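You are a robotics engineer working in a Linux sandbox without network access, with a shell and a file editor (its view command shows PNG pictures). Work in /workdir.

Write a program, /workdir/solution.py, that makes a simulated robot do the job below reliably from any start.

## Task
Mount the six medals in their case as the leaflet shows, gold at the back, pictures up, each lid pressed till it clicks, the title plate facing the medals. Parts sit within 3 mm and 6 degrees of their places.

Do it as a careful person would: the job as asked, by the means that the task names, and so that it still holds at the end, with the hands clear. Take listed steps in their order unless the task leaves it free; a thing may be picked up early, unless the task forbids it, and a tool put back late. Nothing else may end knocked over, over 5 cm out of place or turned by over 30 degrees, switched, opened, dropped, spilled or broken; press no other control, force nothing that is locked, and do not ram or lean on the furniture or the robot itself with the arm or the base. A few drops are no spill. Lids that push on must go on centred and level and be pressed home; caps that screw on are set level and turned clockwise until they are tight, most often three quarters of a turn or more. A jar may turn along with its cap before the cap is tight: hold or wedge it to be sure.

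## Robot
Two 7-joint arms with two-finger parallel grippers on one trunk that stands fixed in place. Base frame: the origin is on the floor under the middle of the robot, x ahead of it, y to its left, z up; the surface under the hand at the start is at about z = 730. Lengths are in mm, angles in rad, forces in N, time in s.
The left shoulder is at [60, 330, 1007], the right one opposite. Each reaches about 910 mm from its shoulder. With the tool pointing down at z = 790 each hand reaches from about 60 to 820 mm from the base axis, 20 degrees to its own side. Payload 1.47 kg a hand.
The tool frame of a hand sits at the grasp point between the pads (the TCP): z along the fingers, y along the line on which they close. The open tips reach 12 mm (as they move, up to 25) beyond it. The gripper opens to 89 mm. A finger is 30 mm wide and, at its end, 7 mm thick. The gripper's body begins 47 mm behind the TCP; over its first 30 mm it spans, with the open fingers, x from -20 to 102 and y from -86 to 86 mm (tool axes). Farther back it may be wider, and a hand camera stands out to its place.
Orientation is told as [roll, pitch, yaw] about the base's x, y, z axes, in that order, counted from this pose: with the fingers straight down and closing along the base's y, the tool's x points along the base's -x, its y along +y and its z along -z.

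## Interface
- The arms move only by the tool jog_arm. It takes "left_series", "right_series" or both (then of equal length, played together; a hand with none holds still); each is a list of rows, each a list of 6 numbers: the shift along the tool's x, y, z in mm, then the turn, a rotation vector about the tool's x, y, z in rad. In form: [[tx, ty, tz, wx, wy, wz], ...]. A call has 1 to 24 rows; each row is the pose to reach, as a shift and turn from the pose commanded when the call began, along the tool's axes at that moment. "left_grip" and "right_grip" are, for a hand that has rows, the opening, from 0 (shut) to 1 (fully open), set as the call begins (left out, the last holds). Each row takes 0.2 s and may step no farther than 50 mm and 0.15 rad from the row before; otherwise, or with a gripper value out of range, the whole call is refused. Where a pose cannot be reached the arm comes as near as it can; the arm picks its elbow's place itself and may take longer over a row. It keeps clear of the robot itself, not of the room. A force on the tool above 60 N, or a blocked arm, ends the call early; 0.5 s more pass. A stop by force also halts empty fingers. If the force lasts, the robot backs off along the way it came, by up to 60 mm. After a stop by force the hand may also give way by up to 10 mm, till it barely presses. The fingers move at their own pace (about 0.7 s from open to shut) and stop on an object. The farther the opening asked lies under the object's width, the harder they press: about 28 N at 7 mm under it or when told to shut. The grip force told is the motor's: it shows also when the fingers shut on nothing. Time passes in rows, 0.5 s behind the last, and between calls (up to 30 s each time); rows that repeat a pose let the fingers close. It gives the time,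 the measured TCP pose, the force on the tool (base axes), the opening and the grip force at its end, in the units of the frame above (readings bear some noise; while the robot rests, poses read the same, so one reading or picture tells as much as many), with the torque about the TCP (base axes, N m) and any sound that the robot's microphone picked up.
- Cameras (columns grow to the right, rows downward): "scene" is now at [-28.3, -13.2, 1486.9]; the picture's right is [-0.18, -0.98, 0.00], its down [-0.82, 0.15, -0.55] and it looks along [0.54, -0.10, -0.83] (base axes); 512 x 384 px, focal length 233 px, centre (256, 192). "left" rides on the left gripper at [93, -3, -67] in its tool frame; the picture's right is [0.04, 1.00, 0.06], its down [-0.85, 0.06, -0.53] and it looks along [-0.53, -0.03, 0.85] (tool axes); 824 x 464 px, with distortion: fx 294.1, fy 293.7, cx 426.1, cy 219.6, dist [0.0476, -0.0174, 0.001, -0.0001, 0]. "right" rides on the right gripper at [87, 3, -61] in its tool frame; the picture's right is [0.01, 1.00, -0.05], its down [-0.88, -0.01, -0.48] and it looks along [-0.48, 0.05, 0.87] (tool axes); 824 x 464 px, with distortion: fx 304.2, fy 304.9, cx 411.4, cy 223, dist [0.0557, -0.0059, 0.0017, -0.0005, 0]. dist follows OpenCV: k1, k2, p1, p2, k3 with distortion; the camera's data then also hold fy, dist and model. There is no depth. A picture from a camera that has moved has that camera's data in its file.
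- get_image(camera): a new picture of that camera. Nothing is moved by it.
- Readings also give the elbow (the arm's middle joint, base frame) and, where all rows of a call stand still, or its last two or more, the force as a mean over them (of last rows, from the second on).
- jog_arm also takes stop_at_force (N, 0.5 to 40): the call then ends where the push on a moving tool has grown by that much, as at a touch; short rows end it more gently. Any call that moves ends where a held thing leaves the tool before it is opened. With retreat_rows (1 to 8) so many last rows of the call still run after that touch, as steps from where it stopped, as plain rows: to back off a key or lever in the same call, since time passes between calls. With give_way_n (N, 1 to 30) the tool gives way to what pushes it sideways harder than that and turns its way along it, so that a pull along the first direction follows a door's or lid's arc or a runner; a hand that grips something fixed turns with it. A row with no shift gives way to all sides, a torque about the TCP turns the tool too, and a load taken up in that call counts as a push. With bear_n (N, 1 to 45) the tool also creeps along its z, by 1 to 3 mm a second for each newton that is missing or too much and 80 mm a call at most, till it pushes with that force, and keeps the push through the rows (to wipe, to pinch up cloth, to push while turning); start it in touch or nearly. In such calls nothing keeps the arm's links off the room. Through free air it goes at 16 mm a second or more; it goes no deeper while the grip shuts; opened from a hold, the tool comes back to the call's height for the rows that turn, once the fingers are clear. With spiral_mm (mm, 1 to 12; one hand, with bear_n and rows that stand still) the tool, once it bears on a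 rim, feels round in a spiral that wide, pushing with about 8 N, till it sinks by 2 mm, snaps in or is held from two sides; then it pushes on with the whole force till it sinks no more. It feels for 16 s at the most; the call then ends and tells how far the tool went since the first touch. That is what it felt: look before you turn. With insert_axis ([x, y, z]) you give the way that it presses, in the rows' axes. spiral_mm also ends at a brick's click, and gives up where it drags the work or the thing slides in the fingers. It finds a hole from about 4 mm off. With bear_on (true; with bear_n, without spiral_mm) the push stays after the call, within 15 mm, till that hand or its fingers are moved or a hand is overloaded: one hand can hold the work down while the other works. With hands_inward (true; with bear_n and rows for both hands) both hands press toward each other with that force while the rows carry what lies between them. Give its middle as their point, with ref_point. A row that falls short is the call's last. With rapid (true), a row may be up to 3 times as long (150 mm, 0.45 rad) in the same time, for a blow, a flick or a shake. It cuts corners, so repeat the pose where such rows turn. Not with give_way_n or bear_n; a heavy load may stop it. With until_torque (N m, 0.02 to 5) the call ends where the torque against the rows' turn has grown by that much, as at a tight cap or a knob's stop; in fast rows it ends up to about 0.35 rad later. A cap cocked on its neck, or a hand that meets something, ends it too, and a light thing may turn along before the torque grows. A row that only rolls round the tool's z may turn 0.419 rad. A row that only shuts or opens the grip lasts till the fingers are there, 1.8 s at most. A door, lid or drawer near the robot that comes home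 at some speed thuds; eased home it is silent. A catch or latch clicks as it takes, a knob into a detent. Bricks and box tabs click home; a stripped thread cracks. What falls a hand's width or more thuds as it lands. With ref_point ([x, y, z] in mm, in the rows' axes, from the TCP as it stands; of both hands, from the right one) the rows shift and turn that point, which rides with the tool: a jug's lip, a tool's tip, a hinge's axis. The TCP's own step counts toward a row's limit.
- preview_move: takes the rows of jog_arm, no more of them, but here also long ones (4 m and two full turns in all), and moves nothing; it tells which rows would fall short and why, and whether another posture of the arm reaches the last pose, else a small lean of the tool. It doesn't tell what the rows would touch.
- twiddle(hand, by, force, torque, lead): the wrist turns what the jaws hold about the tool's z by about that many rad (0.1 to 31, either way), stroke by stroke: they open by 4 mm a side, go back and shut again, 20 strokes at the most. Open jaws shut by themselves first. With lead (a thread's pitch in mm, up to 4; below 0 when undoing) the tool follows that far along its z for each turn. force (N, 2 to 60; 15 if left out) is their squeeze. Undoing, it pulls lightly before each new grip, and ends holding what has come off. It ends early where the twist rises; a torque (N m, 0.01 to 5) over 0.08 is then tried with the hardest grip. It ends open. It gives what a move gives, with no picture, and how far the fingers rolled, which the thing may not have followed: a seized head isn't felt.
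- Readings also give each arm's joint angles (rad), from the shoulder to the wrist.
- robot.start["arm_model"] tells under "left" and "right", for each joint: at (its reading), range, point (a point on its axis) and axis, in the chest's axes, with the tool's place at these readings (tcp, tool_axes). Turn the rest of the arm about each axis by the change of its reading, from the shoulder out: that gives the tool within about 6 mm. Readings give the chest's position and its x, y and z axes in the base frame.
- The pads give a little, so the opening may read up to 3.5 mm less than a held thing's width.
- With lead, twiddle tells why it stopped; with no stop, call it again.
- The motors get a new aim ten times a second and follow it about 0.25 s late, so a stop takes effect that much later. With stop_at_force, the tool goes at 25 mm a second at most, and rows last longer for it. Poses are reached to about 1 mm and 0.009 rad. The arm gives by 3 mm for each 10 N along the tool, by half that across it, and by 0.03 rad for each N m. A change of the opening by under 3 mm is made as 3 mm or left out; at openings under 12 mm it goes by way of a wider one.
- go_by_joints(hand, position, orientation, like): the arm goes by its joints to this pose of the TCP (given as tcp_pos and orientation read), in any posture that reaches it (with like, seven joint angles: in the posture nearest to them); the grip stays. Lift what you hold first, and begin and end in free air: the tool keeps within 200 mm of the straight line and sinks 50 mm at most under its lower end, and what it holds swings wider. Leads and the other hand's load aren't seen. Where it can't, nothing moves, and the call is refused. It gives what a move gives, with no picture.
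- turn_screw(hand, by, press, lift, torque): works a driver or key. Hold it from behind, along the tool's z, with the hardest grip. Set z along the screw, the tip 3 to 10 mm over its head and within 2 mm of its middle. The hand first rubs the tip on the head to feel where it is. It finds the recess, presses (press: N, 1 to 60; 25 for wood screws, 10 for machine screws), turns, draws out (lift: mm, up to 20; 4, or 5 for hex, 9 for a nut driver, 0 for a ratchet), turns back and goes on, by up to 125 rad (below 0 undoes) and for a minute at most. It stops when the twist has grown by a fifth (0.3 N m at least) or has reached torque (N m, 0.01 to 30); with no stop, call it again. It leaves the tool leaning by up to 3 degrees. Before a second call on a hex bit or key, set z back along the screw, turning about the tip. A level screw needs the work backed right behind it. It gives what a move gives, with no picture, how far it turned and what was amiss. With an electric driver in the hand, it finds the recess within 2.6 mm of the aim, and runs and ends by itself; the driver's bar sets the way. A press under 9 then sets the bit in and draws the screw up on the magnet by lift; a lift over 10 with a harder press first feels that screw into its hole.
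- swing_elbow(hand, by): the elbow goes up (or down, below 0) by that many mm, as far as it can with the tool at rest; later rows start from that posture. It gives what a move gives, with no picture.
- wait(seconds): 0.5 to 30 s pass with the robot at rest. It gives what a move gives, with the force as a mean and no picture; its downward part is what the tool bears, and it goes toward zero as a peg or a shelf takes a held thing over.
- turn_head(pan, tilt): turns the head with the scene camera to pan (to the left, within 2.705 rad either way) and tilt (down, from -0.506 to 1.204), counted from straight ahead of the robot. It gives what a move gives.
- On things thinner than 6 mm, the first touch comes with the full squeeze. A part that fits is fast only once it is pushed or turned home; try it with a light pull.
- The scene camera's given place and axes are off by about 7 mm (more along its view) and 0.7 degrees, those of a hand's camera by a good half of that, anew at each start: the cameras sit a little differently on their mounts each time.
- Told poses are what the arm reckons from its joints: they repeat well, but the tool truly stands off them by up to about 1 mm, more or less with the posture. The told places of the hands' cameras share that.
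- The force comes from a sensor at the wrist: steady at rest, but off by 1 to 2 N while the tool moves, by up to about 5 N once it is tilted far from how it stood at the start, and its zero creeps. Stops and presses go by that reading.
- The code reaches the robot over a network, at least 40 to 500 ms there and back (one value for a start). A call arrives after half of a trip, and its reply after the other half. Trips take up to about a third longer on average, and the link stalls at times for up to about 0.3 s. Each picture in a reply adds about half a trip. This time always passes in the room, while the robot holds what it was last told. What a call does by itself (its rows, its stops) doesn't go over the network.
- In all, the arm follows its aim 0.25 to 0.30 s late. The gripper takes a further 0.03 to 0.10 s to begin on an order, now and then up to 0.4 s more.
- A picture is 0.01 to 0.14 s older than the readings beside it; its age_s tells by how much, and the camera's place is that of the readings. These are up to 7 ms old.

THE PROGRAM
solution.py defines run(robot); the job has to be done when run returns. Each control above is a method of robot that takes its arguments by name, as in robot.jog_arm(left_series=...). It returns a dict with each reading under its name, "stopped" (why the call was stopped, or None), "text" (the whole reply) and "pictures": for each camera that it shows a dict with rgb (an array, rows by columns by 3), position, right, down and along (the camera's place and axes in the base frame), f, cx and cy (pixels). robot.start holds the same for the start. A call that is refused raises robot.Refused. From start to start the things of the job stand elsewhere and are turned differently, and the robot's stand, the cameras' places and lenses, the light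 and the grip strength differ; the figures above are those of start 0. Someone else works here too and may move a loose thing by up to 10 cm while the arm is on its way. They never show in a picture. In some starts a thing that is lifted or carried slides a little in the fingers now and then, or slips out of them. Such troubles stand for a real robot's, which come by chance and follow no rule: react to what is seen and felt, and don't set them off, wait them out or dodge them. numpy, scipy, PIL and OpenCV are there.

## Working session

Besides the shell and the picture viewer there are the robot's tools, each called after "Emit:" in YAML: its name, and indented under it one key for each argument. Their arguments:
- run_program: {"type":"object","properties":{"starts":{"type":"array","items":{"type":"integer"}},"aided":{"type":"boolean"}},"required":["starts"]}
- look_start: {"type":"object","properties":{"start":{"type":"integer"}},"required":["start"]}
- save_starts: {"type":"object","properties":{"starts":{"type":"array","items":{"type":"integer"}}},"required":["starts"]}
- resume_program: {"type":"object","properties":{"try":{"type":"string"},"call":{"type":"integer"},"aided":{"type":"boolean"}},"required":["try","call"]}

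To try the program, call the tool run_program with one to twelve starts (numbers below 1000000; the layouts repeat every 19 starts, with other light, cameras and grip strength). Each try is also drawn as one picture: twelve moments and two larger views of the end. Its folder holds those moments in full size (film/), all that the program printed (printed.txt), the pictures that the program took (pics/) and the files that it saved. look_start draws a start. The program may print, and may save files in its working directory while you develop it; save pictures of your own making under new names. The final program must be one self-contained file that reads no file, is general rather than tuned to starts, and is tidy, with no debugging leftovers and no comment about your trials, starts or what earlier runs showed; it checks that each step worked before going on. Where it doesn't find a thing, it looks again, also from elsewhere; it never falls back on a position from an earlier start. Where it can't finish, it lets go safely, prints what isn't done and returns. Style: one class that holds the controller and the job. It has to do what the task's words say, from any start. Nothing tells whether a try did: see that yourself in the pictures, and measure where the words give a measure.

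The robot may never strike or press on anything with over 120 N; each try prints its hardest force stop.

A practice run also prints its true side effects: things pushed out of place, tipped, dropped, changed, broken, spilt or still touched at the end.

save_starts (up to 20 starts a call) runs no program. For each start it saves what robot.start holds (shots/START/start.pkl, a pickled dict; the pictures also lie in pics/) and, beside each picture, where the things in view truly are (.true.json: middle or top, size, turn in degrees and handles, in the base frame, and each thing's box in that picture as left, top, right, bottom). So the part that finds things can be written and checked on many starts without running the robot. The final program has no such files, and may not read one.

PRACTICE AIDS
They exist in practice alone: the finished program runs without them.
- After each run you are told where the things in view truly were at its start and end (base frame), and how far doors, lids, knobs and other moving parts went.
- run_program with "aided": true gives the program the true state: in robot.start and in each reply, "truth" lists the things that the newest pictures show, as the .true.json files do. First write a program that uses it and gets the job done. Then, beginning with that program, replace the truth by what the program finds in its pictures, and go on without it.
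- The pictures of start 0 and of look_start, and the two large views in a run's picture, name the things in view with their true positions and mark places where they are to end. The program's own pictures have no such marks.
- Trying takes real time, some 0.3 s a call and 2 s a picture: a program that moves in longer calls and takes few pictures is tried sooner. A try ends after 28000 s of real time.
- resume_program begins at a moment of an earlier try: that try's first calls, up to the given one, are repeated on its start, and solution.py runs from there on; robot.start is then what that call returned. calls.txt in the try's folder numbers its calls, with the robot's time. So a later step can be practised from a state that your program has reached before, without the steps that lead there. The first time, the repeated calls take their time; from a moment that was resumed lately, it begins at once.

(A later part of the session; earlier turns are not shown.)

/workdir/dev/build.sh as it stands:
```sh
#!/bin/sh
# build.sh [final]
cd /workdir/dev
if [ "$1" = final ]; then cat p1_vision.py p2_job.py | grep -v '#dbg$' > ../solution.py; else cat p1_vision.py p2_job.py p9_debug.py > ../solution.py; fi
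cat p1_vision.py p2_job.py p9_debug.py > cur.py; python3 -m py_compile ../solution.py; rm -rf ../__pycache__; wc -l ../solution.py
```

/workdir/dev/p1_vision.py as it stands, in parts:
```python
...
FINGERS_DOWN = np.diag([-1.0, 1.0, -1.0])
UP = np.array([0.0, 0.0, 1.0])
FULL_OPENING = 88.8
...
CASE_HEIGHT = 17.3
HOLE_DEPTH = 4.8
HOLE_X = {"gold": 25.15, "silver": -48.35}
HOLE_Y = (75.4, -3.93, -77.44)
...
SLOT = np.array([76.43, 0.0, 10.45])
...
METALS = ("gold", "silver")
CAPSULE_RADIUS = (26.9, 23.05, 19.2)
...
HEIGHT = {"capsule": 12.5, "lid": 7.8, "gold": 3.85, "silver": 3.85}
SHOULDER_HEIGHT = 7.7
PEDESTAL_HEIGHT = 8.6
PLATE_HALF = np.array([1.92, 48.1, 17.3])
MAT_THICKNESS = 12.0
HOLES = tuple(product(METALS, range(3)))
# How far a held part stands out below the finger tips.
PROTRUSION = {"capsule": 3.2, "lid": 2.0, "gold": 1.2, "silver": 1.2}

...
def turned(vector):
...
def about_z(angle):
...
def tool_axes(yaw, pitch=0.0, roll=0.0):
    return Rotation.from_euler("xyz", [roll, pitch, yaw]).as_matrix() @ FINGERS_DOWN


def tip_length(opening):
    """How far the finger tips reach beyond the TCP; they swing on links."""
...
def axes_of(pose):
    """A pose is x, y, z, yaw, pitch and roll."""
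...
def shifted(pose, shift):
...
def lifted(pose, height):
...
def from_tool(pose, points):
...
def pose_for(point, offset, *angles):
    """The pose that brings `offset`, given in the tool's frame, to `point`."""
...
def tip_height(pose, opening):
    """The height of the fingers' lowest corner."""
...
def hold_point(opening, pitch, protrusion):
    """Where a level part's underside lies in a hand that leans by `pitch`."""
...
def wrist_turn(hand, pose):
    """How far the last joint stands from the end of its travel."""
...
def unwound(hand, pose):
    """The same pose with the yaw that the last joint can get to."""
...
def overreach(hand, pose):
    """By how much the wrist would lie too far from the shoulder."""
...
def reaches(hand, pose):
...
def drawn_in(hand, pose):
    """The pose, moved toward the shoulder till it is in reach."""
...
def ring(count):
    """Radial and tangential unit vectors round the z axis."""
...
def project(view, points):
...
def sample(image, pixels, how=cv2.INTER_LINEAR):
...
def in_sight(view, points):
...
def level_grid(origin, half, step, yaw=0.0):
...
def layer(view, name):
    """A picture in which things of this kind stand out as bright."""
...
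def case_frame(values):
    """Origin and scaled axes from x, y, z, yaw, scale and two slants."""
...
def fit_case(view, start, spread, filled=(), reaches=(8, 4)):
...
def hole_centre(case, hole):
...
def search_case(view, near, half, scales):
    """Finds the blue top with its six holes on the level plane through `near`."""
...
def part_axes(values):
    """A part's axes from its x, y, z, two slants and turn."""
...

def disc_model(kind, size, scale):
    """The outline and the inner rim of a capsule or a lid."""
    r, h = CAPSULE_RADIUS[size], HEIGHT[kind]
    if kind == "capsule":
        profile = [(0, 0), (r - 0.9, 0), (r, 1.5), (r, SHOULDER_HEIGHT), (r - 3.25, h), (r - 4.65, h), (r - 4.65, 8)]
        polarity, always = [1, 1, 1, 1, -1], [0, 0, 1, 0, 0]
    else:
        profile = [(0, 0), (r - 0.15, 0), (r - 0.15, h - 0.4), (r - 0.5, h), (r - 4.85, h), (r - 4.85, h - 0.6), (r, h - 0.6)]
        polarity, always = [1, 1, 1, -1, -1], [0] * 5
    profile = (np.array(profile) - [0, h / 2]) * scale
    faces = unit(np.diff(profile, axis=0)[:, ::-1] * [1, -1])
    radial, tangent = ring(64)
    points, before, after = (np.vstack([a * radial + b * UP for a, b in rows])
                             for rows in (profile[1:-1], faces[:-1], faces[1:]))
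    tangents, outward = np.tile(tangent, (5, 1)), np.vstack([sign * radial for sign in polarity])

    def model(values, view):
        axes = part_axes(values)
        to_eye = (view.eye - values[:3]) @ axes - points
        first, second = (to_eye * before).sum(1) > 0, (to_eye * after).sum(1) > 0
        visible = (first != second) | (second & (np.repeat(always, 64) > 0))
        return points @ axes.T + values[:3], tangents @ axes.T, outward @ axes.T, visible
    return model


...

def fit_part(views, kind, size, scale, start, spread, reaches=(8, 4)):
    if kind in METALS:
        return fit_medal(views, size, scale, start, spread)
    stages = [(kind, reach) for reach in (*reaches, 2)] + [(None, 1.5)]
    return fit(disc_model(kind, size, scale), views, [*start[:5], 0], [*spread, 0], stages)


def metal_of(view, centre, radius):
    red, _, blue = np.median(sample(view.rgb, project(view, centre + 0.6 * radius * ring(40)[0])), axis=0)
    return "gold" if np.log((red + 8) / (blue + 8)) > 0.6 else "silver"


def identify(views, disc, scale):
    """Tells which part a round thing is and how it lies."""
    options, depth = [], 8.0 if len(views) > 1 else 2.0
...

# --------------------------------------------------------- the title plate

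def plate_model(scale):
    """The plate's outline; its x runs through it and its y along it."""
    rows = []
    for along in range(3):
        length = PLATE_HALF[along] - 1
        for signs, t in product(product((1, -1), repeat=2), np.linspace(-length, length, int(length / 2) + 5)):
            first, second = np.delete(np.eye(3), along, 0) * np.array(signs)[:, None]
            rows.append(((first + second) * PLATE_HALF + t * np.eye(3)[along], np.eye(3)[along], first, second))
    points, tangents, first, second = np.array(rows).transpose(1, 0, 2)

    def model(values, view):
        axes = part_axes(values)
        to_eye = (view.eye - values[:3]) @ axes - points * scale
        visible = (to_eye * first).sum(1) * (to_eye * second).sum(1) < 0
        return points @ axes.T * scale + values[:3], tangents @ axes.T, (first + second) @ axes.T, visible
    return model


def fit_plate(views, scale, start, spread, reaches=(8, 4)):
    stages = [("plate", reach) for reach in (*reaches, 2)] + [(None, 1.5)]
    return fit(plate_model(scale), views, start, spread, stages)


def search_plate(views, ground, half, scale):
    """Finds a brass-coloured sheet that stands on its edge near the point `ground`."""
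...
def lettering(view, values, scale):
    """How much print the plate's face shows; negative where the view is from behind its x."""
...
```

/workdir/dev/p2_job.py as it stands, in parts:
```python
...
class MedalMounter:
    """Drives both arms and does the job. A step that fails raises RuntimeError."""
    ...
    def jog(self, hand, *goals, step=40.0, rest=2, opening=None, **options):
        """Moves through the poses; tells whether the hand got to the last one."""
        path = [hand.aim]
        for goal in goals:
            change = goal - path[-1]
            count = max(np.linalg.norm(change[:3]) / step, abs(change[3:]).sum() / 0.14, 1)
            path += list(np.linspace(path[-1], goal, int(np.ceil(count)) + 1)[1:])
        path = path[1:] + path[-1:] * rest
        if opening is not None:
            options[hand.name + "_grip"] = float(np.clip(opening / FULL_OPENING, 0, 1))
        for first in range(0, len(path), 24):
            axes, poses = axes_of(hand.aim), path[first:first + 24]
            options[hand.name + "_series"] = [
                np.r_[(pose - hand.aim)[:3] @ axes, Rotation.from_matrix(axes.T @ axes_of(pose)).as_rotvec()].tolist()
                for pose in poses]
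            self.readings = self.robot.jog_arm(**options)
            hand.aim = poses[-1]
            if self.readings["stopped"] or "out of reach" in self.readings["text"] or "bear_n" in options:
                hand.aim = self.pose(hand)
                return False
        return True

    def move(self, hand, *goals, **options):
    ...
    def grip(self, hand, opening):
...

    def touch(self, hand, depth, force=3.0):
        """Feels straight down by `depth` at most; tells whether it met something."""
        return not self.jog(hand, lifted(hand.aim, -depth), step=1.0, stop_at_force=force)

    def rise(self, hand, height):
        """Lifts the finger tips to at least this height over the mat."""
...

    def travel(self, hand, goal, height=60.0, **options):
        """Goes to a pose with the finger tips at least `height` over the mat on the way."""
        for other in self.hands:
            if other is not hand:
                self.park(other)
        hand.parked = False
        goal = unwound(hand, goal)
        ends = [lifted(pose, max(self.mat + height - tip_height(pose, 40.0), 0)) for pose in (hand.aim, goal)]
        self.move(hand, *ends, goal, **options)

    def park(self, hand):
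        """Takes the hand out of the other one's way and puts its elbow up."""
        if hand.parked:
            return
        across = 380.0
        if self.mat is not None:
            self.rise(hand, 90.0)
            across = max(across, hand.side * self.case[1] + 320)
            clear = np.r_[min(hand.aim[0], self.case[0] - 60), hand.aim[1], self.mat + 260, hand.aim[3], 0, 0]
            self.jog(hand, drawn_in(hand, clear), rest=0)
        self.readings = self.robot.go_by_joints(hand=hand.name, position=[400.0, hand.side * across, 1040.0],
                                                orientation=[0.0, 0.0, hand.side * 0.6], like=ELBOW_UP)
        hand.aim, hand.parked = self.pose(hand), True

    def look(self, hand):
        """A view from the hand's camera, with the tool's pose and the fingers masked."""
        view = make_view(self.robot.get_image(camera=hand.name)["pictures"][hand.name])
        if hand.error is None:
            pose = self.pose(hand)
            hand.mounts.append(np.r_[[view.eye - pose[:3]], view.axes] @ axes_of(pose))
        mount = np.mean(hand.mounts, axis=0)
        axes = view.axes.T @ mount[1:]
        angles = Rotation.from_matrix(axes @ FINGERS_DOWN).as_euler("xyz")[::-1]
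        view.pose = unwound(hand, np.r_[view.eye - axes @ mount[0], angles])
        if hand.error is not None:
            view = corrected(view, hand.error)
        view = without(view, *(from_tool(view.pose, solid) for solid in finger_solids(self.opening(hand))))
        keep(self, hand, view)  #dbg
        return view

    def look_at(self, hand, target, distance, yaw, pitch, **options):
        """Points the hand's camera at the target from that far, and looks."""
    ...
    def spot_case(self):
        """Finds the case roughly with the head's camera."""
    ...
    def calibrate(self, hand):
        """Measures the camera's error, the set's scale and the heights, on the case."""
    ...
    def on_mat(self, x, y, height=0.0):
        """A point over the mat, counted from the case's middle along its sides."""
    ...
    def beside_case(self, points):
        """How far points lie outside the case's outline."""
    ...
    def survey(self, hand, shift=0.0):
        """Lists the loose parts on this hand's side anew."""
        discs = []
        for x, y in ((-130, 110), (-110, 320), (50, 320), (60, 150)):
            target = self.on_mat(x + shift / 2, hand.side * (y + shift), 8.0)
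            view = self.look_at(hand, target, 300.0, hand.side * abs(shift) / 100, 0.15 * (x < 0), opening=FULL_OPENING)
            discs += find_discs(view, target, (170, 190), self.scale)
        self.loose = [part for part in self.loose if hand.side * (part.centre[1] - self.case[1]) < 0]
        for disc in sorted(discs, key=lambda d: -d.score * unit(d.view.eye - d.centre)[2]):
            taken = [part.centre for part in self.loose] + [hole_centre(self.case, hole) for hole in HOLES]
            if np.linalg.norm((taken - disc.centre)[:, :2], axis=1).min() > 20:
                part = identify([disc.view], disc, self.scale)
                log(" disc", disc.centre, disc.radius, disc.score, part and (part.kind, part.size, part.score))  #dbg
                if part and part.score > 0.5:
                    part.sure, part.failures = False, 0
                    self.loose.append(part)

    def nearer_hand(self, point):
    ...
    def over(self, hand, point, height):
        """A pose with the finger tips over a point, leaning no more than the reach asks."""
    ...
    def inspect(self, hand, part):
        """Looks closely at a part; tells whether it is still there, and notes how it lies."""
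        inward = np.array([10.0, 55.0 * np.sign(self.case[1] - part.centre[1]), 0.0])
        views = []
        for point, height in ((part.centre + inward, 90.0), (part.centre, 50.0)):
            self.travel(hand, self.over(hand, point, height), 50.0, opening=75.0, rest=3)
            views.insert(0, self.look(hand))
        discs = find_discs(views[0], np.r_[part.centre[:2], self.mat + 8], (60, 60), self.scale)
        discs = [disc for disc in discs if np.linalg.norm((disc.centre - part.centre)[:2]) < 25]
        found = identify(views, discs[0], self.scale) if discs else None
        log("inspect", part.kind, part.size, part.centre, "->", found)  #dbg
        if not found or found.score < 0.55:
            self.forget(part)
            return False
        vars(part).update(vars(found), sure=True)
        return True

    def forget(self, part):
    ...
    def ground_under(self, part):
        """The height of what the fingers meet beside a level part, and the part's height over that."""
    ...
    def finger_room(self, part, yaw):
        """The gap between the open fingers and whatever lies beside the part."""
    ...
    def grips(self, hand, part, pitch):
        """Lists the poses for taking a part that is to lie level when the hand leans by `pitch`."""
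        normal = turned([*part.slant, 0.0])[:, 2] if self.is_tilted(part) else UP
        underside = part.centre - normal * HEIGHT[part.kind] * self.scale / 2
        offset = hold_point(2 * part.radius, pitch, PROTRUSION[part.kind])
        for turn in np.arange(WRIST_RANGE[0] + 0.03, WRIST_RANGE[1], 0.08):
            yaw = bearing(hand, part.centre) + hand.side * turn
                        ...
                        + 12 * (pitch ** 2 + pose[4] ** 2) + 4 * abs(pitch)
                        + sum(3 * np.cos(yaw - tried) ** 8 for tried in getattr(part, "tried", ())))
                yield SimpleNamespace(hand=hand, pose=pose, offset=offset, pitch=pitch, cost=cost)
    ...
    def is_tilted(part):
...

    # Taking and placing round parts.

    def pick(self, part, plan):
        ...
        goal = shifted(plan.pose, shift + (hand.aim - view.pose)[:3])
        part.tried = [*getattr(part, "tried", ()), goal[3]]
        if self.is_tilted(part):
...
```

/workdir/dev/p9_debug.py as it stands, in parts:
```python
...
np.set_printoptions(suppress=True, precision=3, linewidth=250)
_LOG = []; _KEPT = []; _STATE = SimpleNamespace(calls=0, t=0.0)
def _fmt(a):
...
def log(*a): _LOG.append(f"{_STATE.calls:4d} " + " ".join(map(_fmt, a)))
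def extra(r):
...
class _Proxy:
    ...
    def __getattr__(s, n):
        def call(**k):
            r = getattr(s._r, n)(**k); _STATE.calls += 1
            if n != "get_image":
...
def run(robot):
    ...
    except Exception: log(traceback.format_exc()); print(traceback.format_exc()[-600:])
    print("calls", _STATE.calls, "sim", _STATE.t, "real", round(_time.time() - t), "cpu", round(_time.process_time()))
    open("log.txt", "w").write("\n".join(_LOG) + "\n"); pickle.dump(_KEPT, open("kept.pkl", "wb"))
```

View /workdir/dev/m.png

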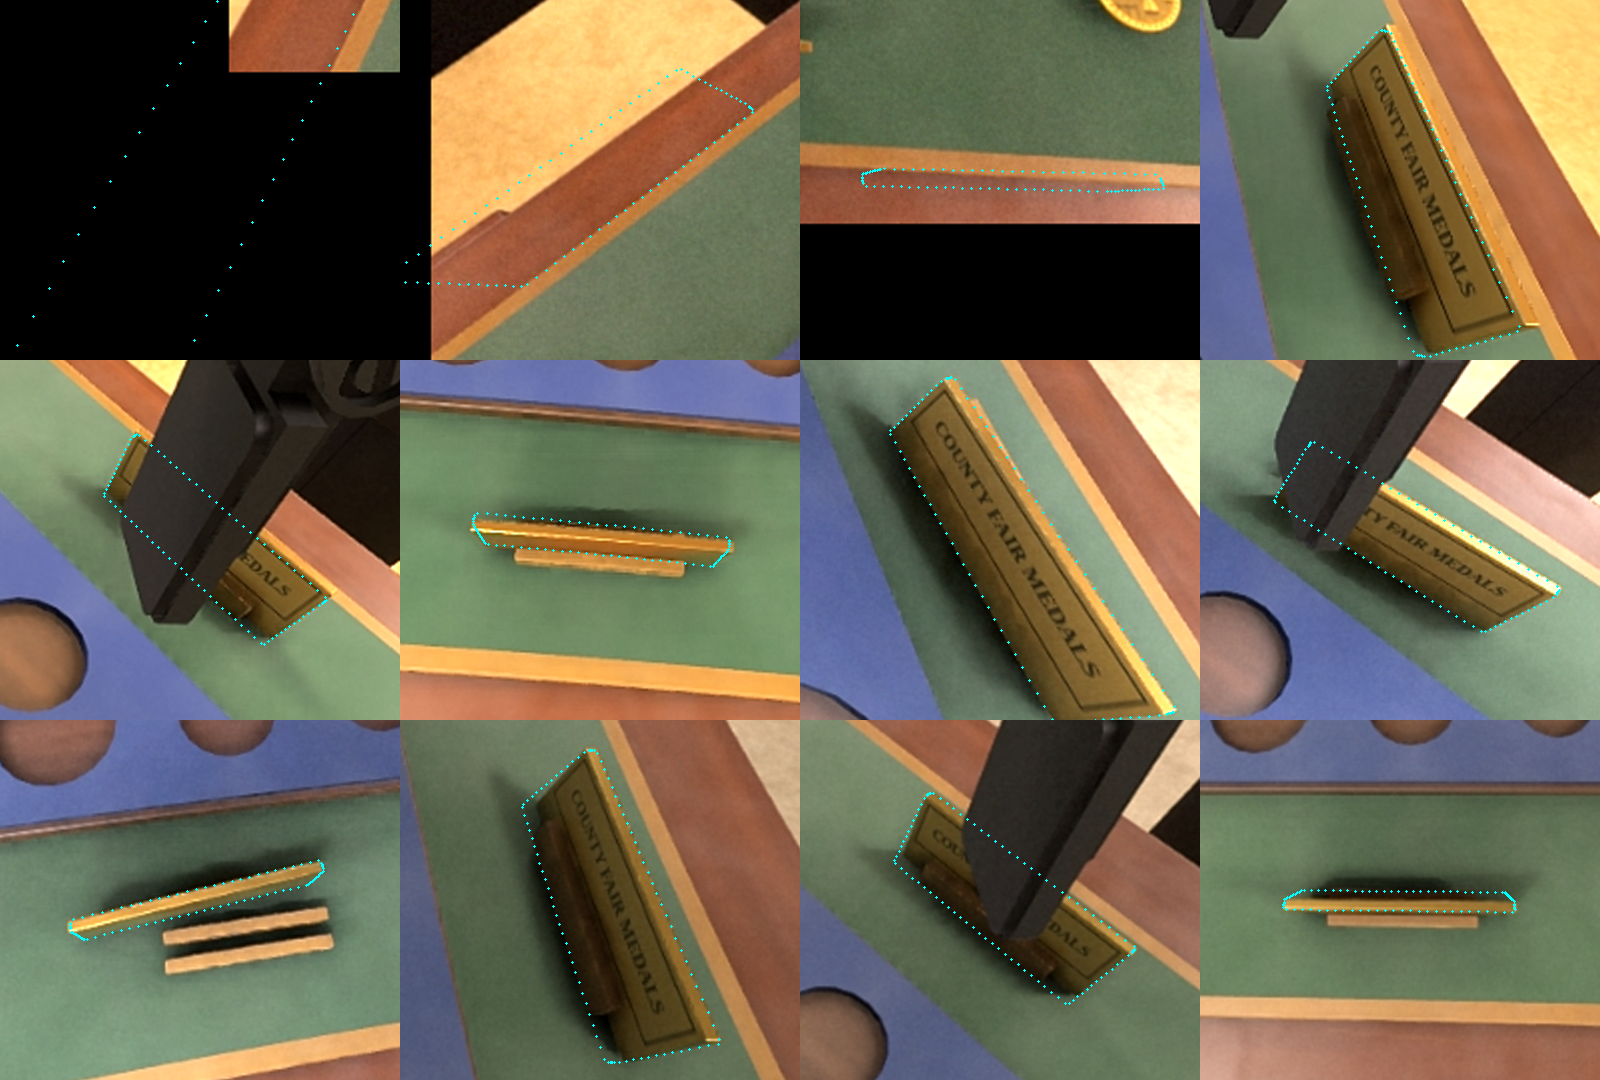

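```bash
cd /workdir/dev; python3 - <<'E'
s=open('p1_vision.py').read()
s=s.replace('''    return Rotation.from_euler("xyz", [roll, pitch, yaw]).as_matrix() @ FINGERS_DOWN
''','''    return about_z(yaw) @ turned([0.0, pitch, 0.0]) @ turned([roll, 0.0, 0.0]) @ FINGERS_DOWN


def tool_angles(axes):
    return Rotation.from_matrix(axes @ FINGERS_DOWN).as_euler("xyz")[::-1]
''')
s=s.replace('{"capsule": 3.2, "lid": 2.0, "gold": 1.2, "silver": 1.2}','{"capsule": 3.0, "lid": 1.5, "gold": 0.3, "silver": 0.3, "plate": 18.0}')
s=s.replace('''SHOULDER_HEIGHT = 7.7
''','''SHOULDER_HEIGHT = 7.7
SEAT_HEIGHT = {"capsule": 0.0, "lid": 7.7, "gold": 7.5, "silver": 7.5}
''')
s=s.replace('''def disc_model(kind, size, scale):
    """The outline and the inner rim of a capsule or a lid."""''','''def disc_model(kind, size, scale, floor):
    """The outline and the inner rim of a capsule or a lid, as far as they lie over `floor`."""''')
s=s.replace('''        return points @ axes.T + values[:3], tangents @ axes.T, outward @ axes.T, visible
''','''        placed = points @ axes.T + values[:3]
        return placed, tangents @ axes.T, outward @ axes.T, visible & (placed[:, 2] > floor)
''')
s=s.replace("def fit_part(views, kind, size, scale, start, spread, reaches=(8, 4)):","def fit_part(views, kind, size, scale, start, spread, reaches=(8, 4), floor=0.0):").replace("disc_model(kind, size, scale), views","disc_model(kind, size, scale, floor), views")
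s=s.replace('''def plate_model(scale):
    """The plate's outline; its x runs through it and its y along it."""''','''def plate_model(scale, floor):
    """The plate's outline over `floor`; its x runs through it and its y along it."""''')
s=s.replace('''        return points @ axes.T * scale + values[:3], tangents @ axes.T, (first + second) @ axes.T, visible
''','''        placed = points @ axes.T * scale + values[:3]
        return placed, tangents @ axes.T, (first + second) @ axes.T, visible & (placed[:, 2] > floor)
''').replace("def fit_plate(views, scale, start, spread, reaches=(8, 4)):","def fit_plate(views, scale, start, spread, reaches=(8, 4), floor=0.0):").replace("plate_model(scale), views","plate_model(scale, floor), views")
s=s.replace('''def metal_of(view, centre, radius):
    red, _, blue = np.median(sample(view.rgb, project(view, centre + 0.6 * radius * ring(40)[0])), axis=0)
    return "gold" if np.log((red + 8) / (blue + 8)) > 0.6 else "silver"
''','''def metal_of(view, centre, radius):
    """Gold lacks blue, whatever the colour of the light on the ground around it."""
    face, ground = (np.log(np.median(sample(view.rgb, project(view, centre + r * ring(40)[0])), axis=0) + 4)
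                    for r in (0.6 * radius, radius + 10))
    log("   option metal", face[1] - face[2], ground[1] - ground[2], face[0] - face[2], ground[0] - ground[2])  #dbg
    return "gold" if face[1] - face[2] > 0.7 * (ground[1] - ground[2]) + 0.35 else "silver"
''')
s=s.replace('''# --------------------------------------------------------- the title plate''','''def bare_spots(view, ground, half, room):
    """Points of the mat that have so much bare mat all round them."""
    grid = level_grid(ground, half, 3.0)
    valid = in_sight(view, grid)
    green = sample(cv2.GaussianBlur(layer(view, "mat"), (0, 0), 1.5), project(view, grid))
    bare = valid & (green > np.percentile(green[valid], 75) - 18)
    return grid[::4, ::4][cv2.distanceTransform(np.pad(bare, 1).astype(np.uint8), cv2.DIST_L2, 5)[1:-1:4, 1:-1:4] > room / 3]


# --------------------------------------------------------- the title plate''')
open('p1_vision.py','w').write(s)

s=open('p2_job.py').read()
s=s.replace('''        angles = Rotation.from_matrix(axes @ FINGERS_DOWN).as_euler("xyz")[::-1]
        view.pose = unwound(hand, np.r_[view.eye - axes @ mount[0], angles])''','''        view.pose = unwound(hand, np.r_[view.eye - axes @ mount[0], tool_angles(axes)])''')
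s=s.replace('''    def touch(self''','''    def settle(self, hand, goal, tolerance):
        """Nudges the hand till its readings lie within the tolerance of the goal, value by value."""
        for _ in range(4):
            miss = goal - self.pose(hand)
            log("    settle", miss)  #dbg
            if (abs(miss) < tolerance).all():
                return
            self.move(hand, hand.aim + miss * (abs(miss) > np.multiply(tolerance, 0.5)), stop_at_force=5.0)

    def touch(self''')
s=s.replace('''        return not self.jog(hand, lifted(hand.aim, -depth), step=1.0, stop_at_force=force)
''','''        self.jog(hand, lifted(hand.aim, -depth), step=1.0, stop_at_force=force)
        return bool(self.readings["stopped"])
''')
s=s.replace('''    def travel(self, hand, goal, height=60.0, **options):
        """Goes to a pose with the finger tips at least `height` over the mat on the way."""''','''    def travel(self, hand, goal, height=60.0, via=(), **options):
        """Goes to a pose, over the points `via`, with the finger tips at least `height` over the mat."""''')
s=s.replace('''        ends = [lifted(pose, max(self.mat + height - tip_height(pose, 40.0), 0)) for pose in (hand.aim, goal)]
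        self.move(hand, *ends, goal, **options)''','''        way = [hand.aim, *(drawn_in(hand, np.r_[point[:2], goal[2:]]) for point in via), goal]
        way = [lifted(pose, max(self.mat + height - tip_height(pose, 40.0), 0)) for pose in way]
        self.move(hand, *way, goal, **options)''')
s=s.replace('''            count = max(np.linalg.norm(change[:3]) / step, abs(change[3:]).sum() / 0.14, 1)''','''            count = max(np.linalg.norm(change[:3]) / step, abs(change[3:]).sum() / 0.14)''')
s=s.replace("part.sure, part.failures = False, 0","part.sure, part.tried = False, []").replace('getattr(part, "tried", ())','part.tried')
s=s.replace('''        views = []
        for point, height in''','''        views = []
        self.raise_elbow(hand)
        for point, height in''')
s=s.replace('''    def park(self''','''    def raise_elbow(self, hand):
        if self.readings[hand.name + "_elbow"][2] < hand.shoulder[2] + 70:
            self.readings = self.robot.swing_elbow(hand=hand.name, by=90.0)
            hand.aim = self.pose(hand)

    def park(self''')
i=s.index("    # Taking and placing round parts.")
s=s[:i]+'''    def plan_to_hole(self, part):
        plans = []
        for hole in self.holes_for(part):
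            plan = self.plan(part, hole_centre(self.case, hole) + 8 * UP, (0.0, -0.08, -0.16), 0.71)
            if plan:
                plan.hole = hole
                plans.append(plan)
        return min(plans, key=lambda plan: plan.cost, default=None)

    def plan_to_mat(self, part):
        """Plans to set a tilted or distant part down where a hand can take it on to its hole."""
        hand = self.nearer_hand(part.centre)
        ground = self.on_mat(-50.0, hand.side * 200.0)
        spots = bare_spots(self.look_at(hand, ground, 330.0, 0.0, 0.15, opening=FULL_OPENING), ground, (200, 300),
                           part.radius + 14)
        takers = [taker for taker, hole in product(self.hands, self.holes_for(part))
                  if self.over(taker, hole_centre(self.case, hole), 30.0)[4] > -0.17] or self.hands

        def cost(spot):
            crowd = min(np.linalg.norm((spot - other.centre)[:2]) - other.radius for other in self.loose)
            return (np.linalg.norm(spot - part.centre) + np.linalg.norm(spot - self.on_mat(-80.0, 0.0))
                    + 20 * max(part.radius + 25 - min(crowd, self.beside_case(spot)), 0)
                    + 20 * max(min(overreach(taker, np.r_[spot + 25 * UP, 0, 0, 0]) for taker in takers) + 10, 0))

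        for spot in sorted(spots, key=cost)[:24:4]:
            plan = self.plan(part, spot, np.arange(-0.48, 0.41, 0.08), np.pi)
            if plan:
                plan.spot = spot
                return plan
        raise RuntimeError("no way was found to take the part")

    # Taking and placing round parts.

    def pick(self, part, plan):
        hand, scale, width = plan.hand, self.scale, 2 * part.radius
        opening = width + np.clip(10 + self.finger_room(part, plan.pose[3]), 5, 12)
        self.travel(hand, lifted(plan.pose, 45.0), 45.0, opening=opening, rest=1)
        self.move(hand, lifted(plan.pose, 18.0), stop_at_force=6.0)
        view = self.look(hand)
        found = fit_part([view], part.kind, part.size, scale, [*part.centre, *part.slant], [3, 3, 0.3, 0.02, 0.02])
        shift = found.values[:3] - part.centre
        log("pick", hand.name, plan.pose, plan.pitch, plan.yaw, plan.cost, "shift", shift, found.score)  #dbg
        if found.score < 0.45 or np.linalg.norm(shift) > 4:
            raise RuntimeError("the part was no longer where it had been")
        goal = shifted(plan.pose, shift)
        part.tried.append(goal[3])
        if self.is_tilted(part):
            self.move(hand, lifted(goal, 6.0), stop_at_force=5.0, rest=0)
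            if self.touch(hand, 6.5):
                self.move(hand, lifted(hand.aim, 0.5 + tip_length(width) - tip_length(opening)), rest=0)
        else:
            ground, stand = self.ground_under(part)
            self.move(hand, lifted(goal, ground + 4 - tip_height(goal, opening)), step=3.0, stop_at_force=5.0, rest=0)
            self.touch(hand, 8.0)
            felt = tip_height(self.pose(hand), self.opening(hand))
            log("  felt", felt - ground, self.readings[hand.name + "_force"], (self.pose(hand) - goal), self.readings[hand.name + "_elbow"])  #dbg
            if abs(felt - ground) > 2.5:
                raise RuntimeError("the fingers did not come down beside the part")
            goal = lifted(goal, felt + stand + PROTRUSION[part.kind] - tip_height(goal, width))
            self.move(hand, goal)
            self.settle(hand, goal, [1.5, 1.5, 0.25 if part.kind in METALS else 0.6, 1, 1, 1])
        self.grip(hand, width - 9)
        log("  gripped", self.opening(hand) - width, self.readings[hand.name + "_gripper_force"], self.readings[hand.name + "_force"], self.pose(hand) - goal)  #dbg
        if not self.holds(hand, width):
            raise RuntimeError("the fingers did not get hold of the part")
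        self.forget(part)
        up = UP @ tool_axes(0.0, plan.pitch)
        centre = plan.offset + up * (HEIGHT[part.kind] * scale / 2 + goal[2] - self.pose(hand)[2])
        hand.held = SimpleNamespace(part=part, width=width, centre=centre, up=up, source=goal)
        self.move(hand, lifted(hand.aim, 14.0), np.r_[lifted(hand.aim, 28.0)[:4], plan.pitch, 0.0], step=7.0, rest=0)

    def holds(self, hand, width):
        return self.readings[hand.name + "_gripper_force"] > 5 and max(width - 4.5, 1) < self.opening(hand) < width + 2

    def let_go(self, hand):
        self.grip(hand, max(self.opening(hand) + 7, 14))
        hand.held = None
        self.move(hand, lifted(hand.aim, 25.0), step=8.0)

    def set_down(self, hand, pose):
        """Lowers what the hand holds till it rests, near that pose, and lets go."""
        self.travel(hand, lifted(pose, 25.0), 45.0, rest=1)
        self.jog(hand, lifted(hand.aim, -19.0), step=3.0, rest=0, stop_at_force=4.0)
        self.touch(hand, 20.0)
        self.let_go(hand)

    def measure_held(self, hand, view):
        """Notes how the part sits between the fingers; gives the middle of its underside."""
        held, axes = hand.held, axes_of(view.pose)
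        start = np.r_[from_tool(view.pose, held.centre), np.cross(UP, axes @ held.up)[:2]]
        found = fit_part([view], held.part.kind, held.part.size, self.scale, start, [2, 2, 0.1, 0.1, 0.1])
        slid = fit_part([view], held.part.kind, held.part.size, self.scale, start, [4, 4, 3, 0.3, 0.3], (16, 10, 6, 4))
        log("  held", held.centre, "->", (found.values[:3] - view.pose[:3]) @ axes, found.values[3:5], found.score, "slid", (slid.values[:3] - view.pose[:3]) @ axes, slid.score)  #dbg
        if slid.score > found.score + 0.1:
            found = slid
        held.centre, held.up = (found.values[:3] - view.pose[:3]) @ axes, part_axes(found.values)[:, 2] @ axes
        if not self.holds(hand, held.width) or found.score < 0.4 or np.linalg.norm(found.values[3:5]) > 0.2:
            raise RuntimeError("the part did not sit well between the fingers")
        return held.centre - held.up * HEIGHT[held.part.kind] * self.scale / 2

    def measure_case(self, view):
        filled = [hole for hole in HOLES if self.stacks[hole]]
        found = fit_case(view, self.case, [5, 5, 0.5, 0.03, 0, 0.002, 0.002], filled)
        log("  case", found.values - self.case, found.score)  #dbg
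        if found.score < 0.55:
            raise RuntimeError("the case was no longer where it had been")
        self.case[[0, 1, 3]] = found.values[[0, 1, 3]]
        return found.values

    def lane_to(self, hole, start):
        """Points that lead to a hole between the two rows, over none of the other holes."""
        side = np.sign((start[:3] - self.case[:3]) @ about_z(self.case[3])[:, 1])
        if side * HOLE_Y[hole[1]] > 50:
            return [self.on_mat(HOLE_X[hole[0]], side * 130.0)]
        lane = np.mean(list(HOLE_X.values())) * self.scale
        return [self.on_mat(lane, side * 130.0), self.on_mat(lane, HOLE_Y[hole[1]] + side * 20.0)]

    def insert(self, hand, plan):
        """Brings the held part down into its seat and lets go of it there."""
        kind = hand.held.part.kind
        rim = UP * (kind != "capsule") * (HEIGHT["capsule"] - HOLE_DEPTH) * self.scale
        enough = -0.8 if kind in METALS else 1.8
        above = hole_centre(self.case, plan.hole) + rim + 18 * UP
        self.travel(hand, pose_for(above, plan.offset, plan.yaw, plan.pitch), 45.0, self.lane_to(plan.hole, hand.aim), rest=3)
        for nudge in [np.zeros(3), np.zeros(3), *(0.8 * ring(4)[0])]:
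            view = self.look(hand)
            underside = self.measure_held(hand, view)
            target = hole_centre(self.measure_case(view), plan.hole) + rim + nudge
            goal = shifted(view.pose, target - from_tool(view.pose, underside))
            self.move(hand, shifted(hand.aim, (lifted(goal, 3.0) - view.pose)[:3]), stop_at_force=5.0)
            self.settle(hand, lifted(goal, 3.0), [0.3, 0.3, 1, 1, 1, 1])
            for force in (2.5, 7.0):
                self.touch(hand, 10.0, force)
                log("  landed", kind, plan.hole, (goal - self.pose(hand))[:3], self.readings[hand.name + "_force"])  #dbg
                if goal[2] - self.pose(hand)[2] > enough:
                    self.let_go(hand)
                    return
            self.move(hand, lifted(hand.aim, 8.0), rest=3)
        raise RuntimeError("the part did not go into its seat")

    def seat_of(self, kind, hole):
        """Where the middle of a mounted part lies."""
        return hole_centre(self.case, hole) + (SEAT_HEIGHT[kind] + HEIGHT[kind] / 2 - HOLE_DEPTH) * self.scale * UP

    def is_seated(self, view, kind, hole):
        seat = self.seat_of(kind, hole)
        found = fit_part([view], kind, hole[1], self.scale, [*seat, 0, 0], [2, 2, 1, 0.1, 0.1], floor=self.case[2])
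        log("  seated?", kind, hole, found.values[:3] - seat, found.values[3:], found.score)  #dbg
        return found.score > 0.5 and np.linalg.norm(found.values[:3] - seat) < 3 and np.linalg.norm(found.values[3:5]) < 0.09

    def press(self, hand, plan):
        """Presses a lid home with a finger tip on either side of its ring."""
        opening = 2 * CAPSULE_RADIUS[plan.hole[1]] * self.scale - 14
        top = self.seat_of("lid", plan.hole) + HEIGHT["lid"] / 2 * self.scale * UP
        self.grip(hand, opening)
        self.move(hand, pose_for(top + 6 * UP, hold_point(opening, plan.pitch, 0), hand.aim[3], plan.pitch), stop_at_force=5.0)
        self.touch(hand, 9.0)
        log("  lid top", tip_height(self.pose(hand), self.opening(hand)) - top[2], extra(self.readings))  #dbg
        clicked = False
        for force in (15, 30, 45):
            self.jog(hand, rest=8, bear_n=force, insert_axis=(-UP @ axes_of(hand.aim)).tolist())
            log("  pressed", force, tip_height(self.pose(hand), self.opening(hand)) - top[2], self.readings[hand.name + "_force"], [k for k in self.readings if not k.startswith(("left", "right"))])  #dbg
            clicked = "click" in self.readings["text"]
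            if clicked:
                break
        self.jog(hand, lifted(hand.aim, 35.0), step=10.0)
        log("  lifted", self.pose(hand) - hand.aim)  #dbg
        hand.aim = self.pose(hand)
        self.is_seated(self.look(hand), "lid", plan.hole)  #dbg
        return clicked

    def holes_for(self, part):
        below = {"capsule": 0, "lid": 2}.get(part.kind, 1)
        return [(metal, part.size) for metal in METALS
                if len(self.stacks[metal, part.size]) == below and (below != 1 or metal == part.kind)]

    def mount(self, part):
        plan = None if self.is_tilted(part) else self.plan_to_hole(part)
        if plan is None or plan.cost > 6:
            plan = self.plan_to_mat(part)
            log("stage to", plan.spot)  #dbg
            self.pick(part, plan)
            plan.hand.held.source = pose_for(plan.spot, plan.offset, plan.yaw, plan.pitch)
            self.set_down(plan.hand, plan.hand.held.source)
            part.centre, part.tried = plan.spot + 5 * UP, []
            self.loose.append(part)
            return
        self.pick(part, plan)
        self.insert(plan.hand, plan)
        if not self.is_seated(self.look(plan.hand), part.kind, plan.hole):
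            log("NOT SEATED")  #dbg
        self.stacks[plan.hole].append(part.kind)
        if part.kind == "lid":
            self.press(plan.hand, plan)

    def mount_all(self, kind):
        holes = [hole for hole in HOLES if kind not in METALS or hole[0] == kind]
        mishaps = 0
        while mishaps < 5 and any(kind not in self.stacks[hole] for hole in holes):
            active = min(self.hands, key=lambda hand: hand.parked)
            parts = [part for part in self.loose if part.kind == kind and (self.holes_for(part) or not part.sure)]
            try:
                if not parts:
                    mishaps += 2
                    for hand in self.hands:
                        self.survey(hand, 15.0 * mishaps)
                    continue
                part = min(parts, key=lambda p: np.linalg.norm(p.centre - active.aim[:3]) + 1000 * len(p.tried)
                           + 400 * (self.nearer_hand(p.centre) is not active) + 800 * (p.score < 0.65))
                if self.inspect(self.nearer_hand(part.centre), part) and part.kind == kind and self.holes_for(part):
                    self.mount(part)
            except RuntimeError as trouble:
                print(f"{kind}: {str(trouble)[:100]}; looking again")
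                log("TROUBLE", trouble)  #dbg
                mishaps += 1
                self.recover()

    def recover(self):
        for hand in self.hands:
            if hand.parked:
                continue
            self.look(hand)  #dbg
            if hand.held and self.holds(hand, hand.held.width):
                self.set_down(hand, hand.held.source)
            else:
                self.let_go(hand)
            self.rise(hand, 60.0)
            view = self.look_at(hand, self.case[:3], 280.0, 0.0, 0.0, opening=FULL_OPENING)
            rough = search_case(view, self.case[:3], (240, 280), [self.scale])
            filled = [hole for hole in HOLES if self.stacks[hole]]
            self.case = fit_case(view, rough, [8, 8, 0, 0.05, 0, 0, 0], filled).values

    # The title plate.

    def find_plate(self):
        """The plate's middle, slants and turn, with its x on the lettered side."""
        for x, y in ((-140, 0), (-110, 180), (-110, -180), (-100, 0)):
            ground = self.on_mat(x, y)
            hand = self.nearer_hand(ground)
            self.raise_elbow(hand)
            views = [self.look_at(hand, ground, 260.0, hand.side * yaw, pitch, opening=FULL_OPENING)
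                     for yaw, pitch in ((0.0, -0.2), (0.0, 0.35), (1.4, 0.0))]
            plate = search_plate(views, ground, (130, 200), self.scale)
            if plate is None:
                continue
            found = fit_plate(views, self.scale, plate, [3, 3, 0.3, 0, 0.02, 0.05], (4, 3), self.mat + 12)
            plate, signs = found.values, []
            for side in (1, -1):
                beside = plate[:3] + part_axes(plate) @ [side * 75.0, 0.0, 90.0]
                self.travel(hand, drawn_in(hand, np.r_[beside, plate[5] + hand.side * np.pi / 2, 0.0, 0.0]), rest=3)
                signs.append(lettering(self.look(hand), plate, self.scale))
            log("plate", plate, found.score, np.array(signs) * 100)  #dbg
            if found.score > 0.4 and signs[0] > 0 > signs[1]:
                return np.r_[plate[:3], 0.0, 0.0, plate[5] + np.pi * (sum(signs) < 0)]
        raise RuntimeError("the title plate was not found")

    def over_slot(self, hand, held, case, lean):
        """The pose that sets the held plate's foot on the slot's mouth, its top leaning forward."""
        origin, case_axes = case_frame(case)
        upright = about_z(case[3] + np.pi) @ turned([0.0, lean, 0.0])
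        foot = held.centre - held.axes[:, 2] * PLATE_HALF[2] * self.scale
        return unwound(hand, pose_for(origin + case_axes @ SLOT, foot, *tool_angles(upright @ held.axes.T)))

    def plan_plate(self, plate):
        """The most upright grip with which a hand reaches both the plate and the slot."""
        axes = part_axes(plate)
        foot = plate[:3] - PLATE_HALF[2] * self.scale * UP
        ways = product(np.arange(-0.3, 0.95, 0.15), (0.0, 14.0, -14.0, 28.0, -28.0), (0.0, 0.03, 0.06, 0.09, 0.12))
        for pitch, along, lean in sorted(ways, key=lambda way: 3 * abs(way[0]) + abs(way[1]) / 25 + 400 * way[2] ** 2):
            plans = []
            for hand, quarter in product(self.hands, (1, -1)):
                pose = unwound(hand, pose_for(foot + along * axes[:, 1], hold_point(4.0, pitch, PROTRUSION["plate"]),
                                              plate[5] + quarter * np.pi / 2, pitch))
                held = SimpleNamespace(width=2 * PLATE_HALF[0] * self.scale, source=pose,
                                       centre=(plate[:3] - pose[:3]) @ axes_of(pose), axes=axes_of(pose).T @ axes)
                end = self.over_slot(hand, held, self.case, lean)
                if reaches(hand, pose) and reaches(hand, end):
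                    plans.append((max(wrist_turn(hand, pose), wrist_turn(hand, end)), hand, held, lean))
            if plans:
                return min(plans, key=lambda plan: plan[0])[1:]
        raise RuntimeError("no hand reaches both the title plate and the slot")

    def pick_plate(self, hand, held, plate):
        self.travel(hand, lifted(held.source, 45.0), 60.0, opening=30.0, rest=3)
        self.raise_elbow(hand)
        found = fit_plate([self.look(hand)], self.scale, plate, [3, 3, 0, 0, 0.02, 0.03], floor=self.mat + 12)
        shift = found.values - plate
        log("pick plate", hand.name, held.source, shift, found.score)  #dbg
        if found.score < 0.4:
            raise RuntimeError("the title plate was no longer where it had been")
        held.source = held.source + np.r_[shift[:3], shift[5], 0.0, 0.0]
        self.move(hand, held.source, stop_at_force=4.0, opening=18.0)
        self.settle(hand, held.source, [0.3, 0.3, 0.3, 0.006, 0.006, 0.01])
        self.grip(hand, 0.0)
        log("  gripped", self.opening(hand), self.readings[hand.name + "_gripper_force"], self.readings[hand.name + "_force"], self.pose(hand) - held.source)  #dbg
        if not self.holds(hand, held.width):
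            raise RuntimeError("the fingers did not get hold of the title plate")
        hand.held = held
        self.move(hand, lifted(hand.aim, 18.0), step=4.0, rest=0)

    def measure_plate(self, hand, view):
        held, axes = hand.held, axes_of(view.pose)
        normal, _, up = (axes @ held.axes).T
        start = np.r_[from_tool(view.pose, held.centre), np.cross(UP, up)[:2], np.arctan2(normal[1], normal[0])]
        found = fit_plate([view], self.scale, start, [1, 1, 0.1, 0.003, 0.003, 0.003], (6, 4))
        log("  held plate", found.values - start, found.score)  #dbg
        if not self.holds(hand, held.width):
            raise RuntimeError("the title plate left the fingers")
        if found.score > 0.4:
            held.centre, held.axes = (found.values[:3] - view.pose[:3]) @ axes, axes.T @ part_axes(found.values)

    def mount_plate(self):
        plate = self.find_plate()
        hand, held, lean = self.plan_plate(plate)
        self.pick_plate(hand, held, plate)
        above = lifted(self.over_slot(hand, held, self.case, lean), 12.0)
        self.travel(hand, above, 58.0, [self.on_mat(-90.0, 0.0)], rest=3)
        for nudge in [np.zeros(3), np.zeros(3), *(0.45 * ring(6)[0]), *(0.9 * ring(8)[0])]:
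            view = self.look(hand)
            self.measure_plate(hand, view)
            goal = shifted(self.over_slot(hand, held, self.measure_case(view), lean), nudge)
            self.move(hand, hand.aim + lifted(goal, 2.5) - view.pose, stop_at_force=5.0)
            self.settle(hand, lifted(goal, 2.5), [0.15, 0.25, 1, 0.004, 0.008, 0.008])
            self.touch(hand, 20.0)
            log("  landed plate", lean, goal - self.pose(hand), self.readings[hand.name + "_force"], self.readings[hand.name + "_torque"])  #dbg
            if goal[2] - self.pose(hand)[2] > 3:
                self.touch(hand, 12.0, 8.0)
                log("  pushed plate", goal - self.pose(hand), self.readings[hand.name + "_force"])  #dbg
                self.let_go(hand)
                self.look(hand)  #dbg
                return
            self.move(hand, lifted(hand.aim, 5.0), rest=3)
        raise RuntimeError("the title plate did not go into its slot")

    def run(self):
        for hand in self.hands:
            self.look(hand)
            self.park(hand)
        self.spot_case()
        self.mat = self.case[2] - CASE_HEIGHT
        for hand in self.hands:
            self.calibrate(hand)
            self.survey(hand)
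        points = np.array([part.centre for part in self.loose if part.score > 0.65] + [self.on_mat(120, 0)])
        self.area = points.min(0), points.max(0)
        for kind in ("capsule", "gold", "silver", "lid"):
            self.mount_all(kind)
        self.mount_plate()
        for hand in self.hands:
            self.park(hand)


def run(robot):
    MedalMounter(robot).run()
'''
open('p2_job.py','w').write(s)
s=open('p9_debug.py').read()
s=s.replace("            r = getattr(s._r, n)(**k); _STATE.calls += 1","            t = _time.time(); r = getattr(s._r, n)(**k); _STATE.calls += 1; _STATE.cost[n] = round(_STATE.cost.get(n, 0) + _time.time() - t, 1)").replace("calls=0, t=0.0","calls=0, t=0.0, cost={}").replace("round(_time.process_time()))","round(_time.process_time()), _STATE.cost)")
open('p9_debug.py','w').write(s)
E
./build.sh
```

```text
1360 ../solution.py
```

Emit:
run_program:
  starts: [7,1]

```text
start 7: the program ran to its end; ended at 1004 s after 635 calls; force stops 1, the hardest at 61 N; side effects: none; picture: runs/008_start7/film.png
truly, at the start (base frame, mm): large capsule middle [626.0, -266.0, 751.0], turned 67.0 degrees; large gold medal middle [449.0, 274.0, 755.0], turned -105.0 degrees; large capsule middle [550.0, 219.0, 751.0], turned -29.0 degrees; large silver medal middle [433.0, -285.0, 755.0], turned 91.0 degrees; medium capsule middle [376.0, 162.0, 751.0], turned -111.0 degrees; medium gold medal middle [446.0, 187.0, 755.0], turned 76.0 degrees; medium capsule middle [642.0, -355.0, 751.0], turned -102.0 degrees; medium silver medal middle [432.0, -202.0, 755.0], turned 90.0 degrees; small capsule middle [603.0, 319.0, 751.0], turned 42.0 degrees; small gold medal middle [432.0, -360.0, 755.0], turned -80.0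 degrees; small capsule middle [625.0, -184.0, 751.0], turned 115.0 degrees; small silver medal middle [445.0, 356.0, 755.0], turned 89.0 degrees; title plate middle [397.0, 7.0, 762.0], turned 85.0 degrees; large capsule lid middle [644.0, 220.0, 748.0], turned 21.0 degrees; large capsule lid middle [526.0, -176.0, 748.0], turned -64.0 degrees; medium capsule lid middle [550.0, -261.0, 748.0], turned 138.0 degrees
truly, at the end (base frame, mm): large capsule middle [581.0, 67.0, 763.0], turned 77.0 degrees; large gold medal middle [581.0, 68.0, 766.0], turned -93.0 degrees; large capsule middle [509.0, 69.0, 763.0], turned -36.0 degrees; large silver medal middle [508.0, 69.0, 766.0], turned -91.0 degrees; medium capsule middle [580.0, -12.0, 763.0], turned -113.0 degrees; medium gold medal middle [580.0, -12.0, 766.0], turned -91.0 degrees; medium capsule middle [507.0, -9.0, 763.0], turned -80.0 degrees; medium silver medal middle [507.0, -8.0, 766.0], turned -92.0 degrees; small capsule middle [505.0, -83.0, 763.0], turned 23.0 degrees; small gold medal middle [579.0, -86.0, 766.0], turned -91.0 degrees; small capsule middle [579.0, -85.0, 763.0], turned 118.0 degrees; small silver medal middle [504.0, -83.0, 766.0], turned -91.0 degrees; title plate middle [631.0, -8.0, 780.0], turned -91.0 degrees; large capsule lid middle [509.0, 69.0, 769.0], turned 12.0 degrees; large capsule lid middle [581.0, 67.0, 769.0], turned -19.0 degrees; medium capsule lid middle [580.0, -12.0, 769.0], turned 147.0 degrees
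capsule: the part did not go into its seat; looking again
calls 635 sim 1003.9 real 1147 cpu 35 {'get_image': 105.0, 'go_by_joints': 26.2, 'turn_head': 0.9, 'jog_arm': 982.8}

start 1: the program ran to its end; ended at 995 s after 567 calls; force stops 0; side effects: none; picture: runs/008_start1/film.png
truly, at the start (base frame, mm): large capsule middle [546.0, 172.0, 748.0], turned -21.0 degrees; large gold medal middle [429.0, -294.0, 752.0], turned -88.0 degrees; large capsule middle [364.0, 247.0, 744.0], turned 159.0 degrees; large silver medal middle [449.0, 270.0, 752.0], turned 87.0 degrees; medium capsule middle [680.0, 236.0, 748.0], turned -62.0 degrees; medium gold medal middle [435.0, -209.0, 752.0], turned -92.0 degrees; medium capsule middle [385.0, 148.0, 748.0], turned 149.0 degrees; medium silver medal middle [453.0, 181.0, 752.0], turned -76.0 degrees; small capsule middle [528.0, 373.0, 748.0], turned 155.0 degrees; small gold medal middle [428.0, -374.0, 752.0], turned 82.0 degrees; small capsule middle [517.0, -392.0, 748.0], turned -46.0 degrees; small silver medal middle [452.0, 348.0, 752.0], turned -90.0 degrees; title plate middle [412.0, -10.0, 759.0], turned 88.0 degrees; large capsule lid middle [626.0, -251.0, 746.0], turned 97.0 degrees; large capsule lid middle [499.0, -200.0, 746.0], turned -62.0 degrees; medium capsule lid middle [669.0, -335.0, 746.0], turned -178.0 degrees
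truly, at the end (base frame, mm): large capsule middle [586.0, 59.0, 761.0], turned -24.0 degrees; large gold medal middle [586.0, 60.0, 763.0], turned -97.0 degrees; large capsule middle [512.0, 62.0, 761.0], turned 155.0 degrees; large silver medal middle [513.0, 62.0, 763.0], turned -91.0 degrees; medium capsule middle [584.0, -20.0, 761.0], turned -92.0 degrees; medium gold medal middle [584.0, -20.0, 763.0], turned -92.0 degrees; medium capsule middle [510.0, -17.0, 761.0], turned 146.0 degrees; medium silver medal middle [510.0, -18.0, 763.0], turned -94.0 degrees; small capsule middle [507.0, -91.0, 761.0], turned 128.0 degrees; small gold medal middle [581.0, -94.0, 763.0], turned -94.0 degrees; small capsule middle [581.0, -94.0, 761.0], turned -21.0 degrees; small silver medal middle [507.0, -92.0, 763.0], turned -92.0 degrees; title plate middle [636.0, -19.0, 778.0], turned -92.0 degrees; large capsule lid middle [512.0, 62.0, 766.0], turned 106.0 degrees; large capsule lid middle [586.0, 59.0, 766.0], turned -62.0 degrees; medium capsule lid middle [510.0, -17.0, 766.0], turned -163.0 degrees
calls 567 sim 994.8 real 1129 cpu 26 {'get_image': 125.4, 'go_by_joints': 22.2, 'turn_head': 0.9, 'jog_arm': 957.6}
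```

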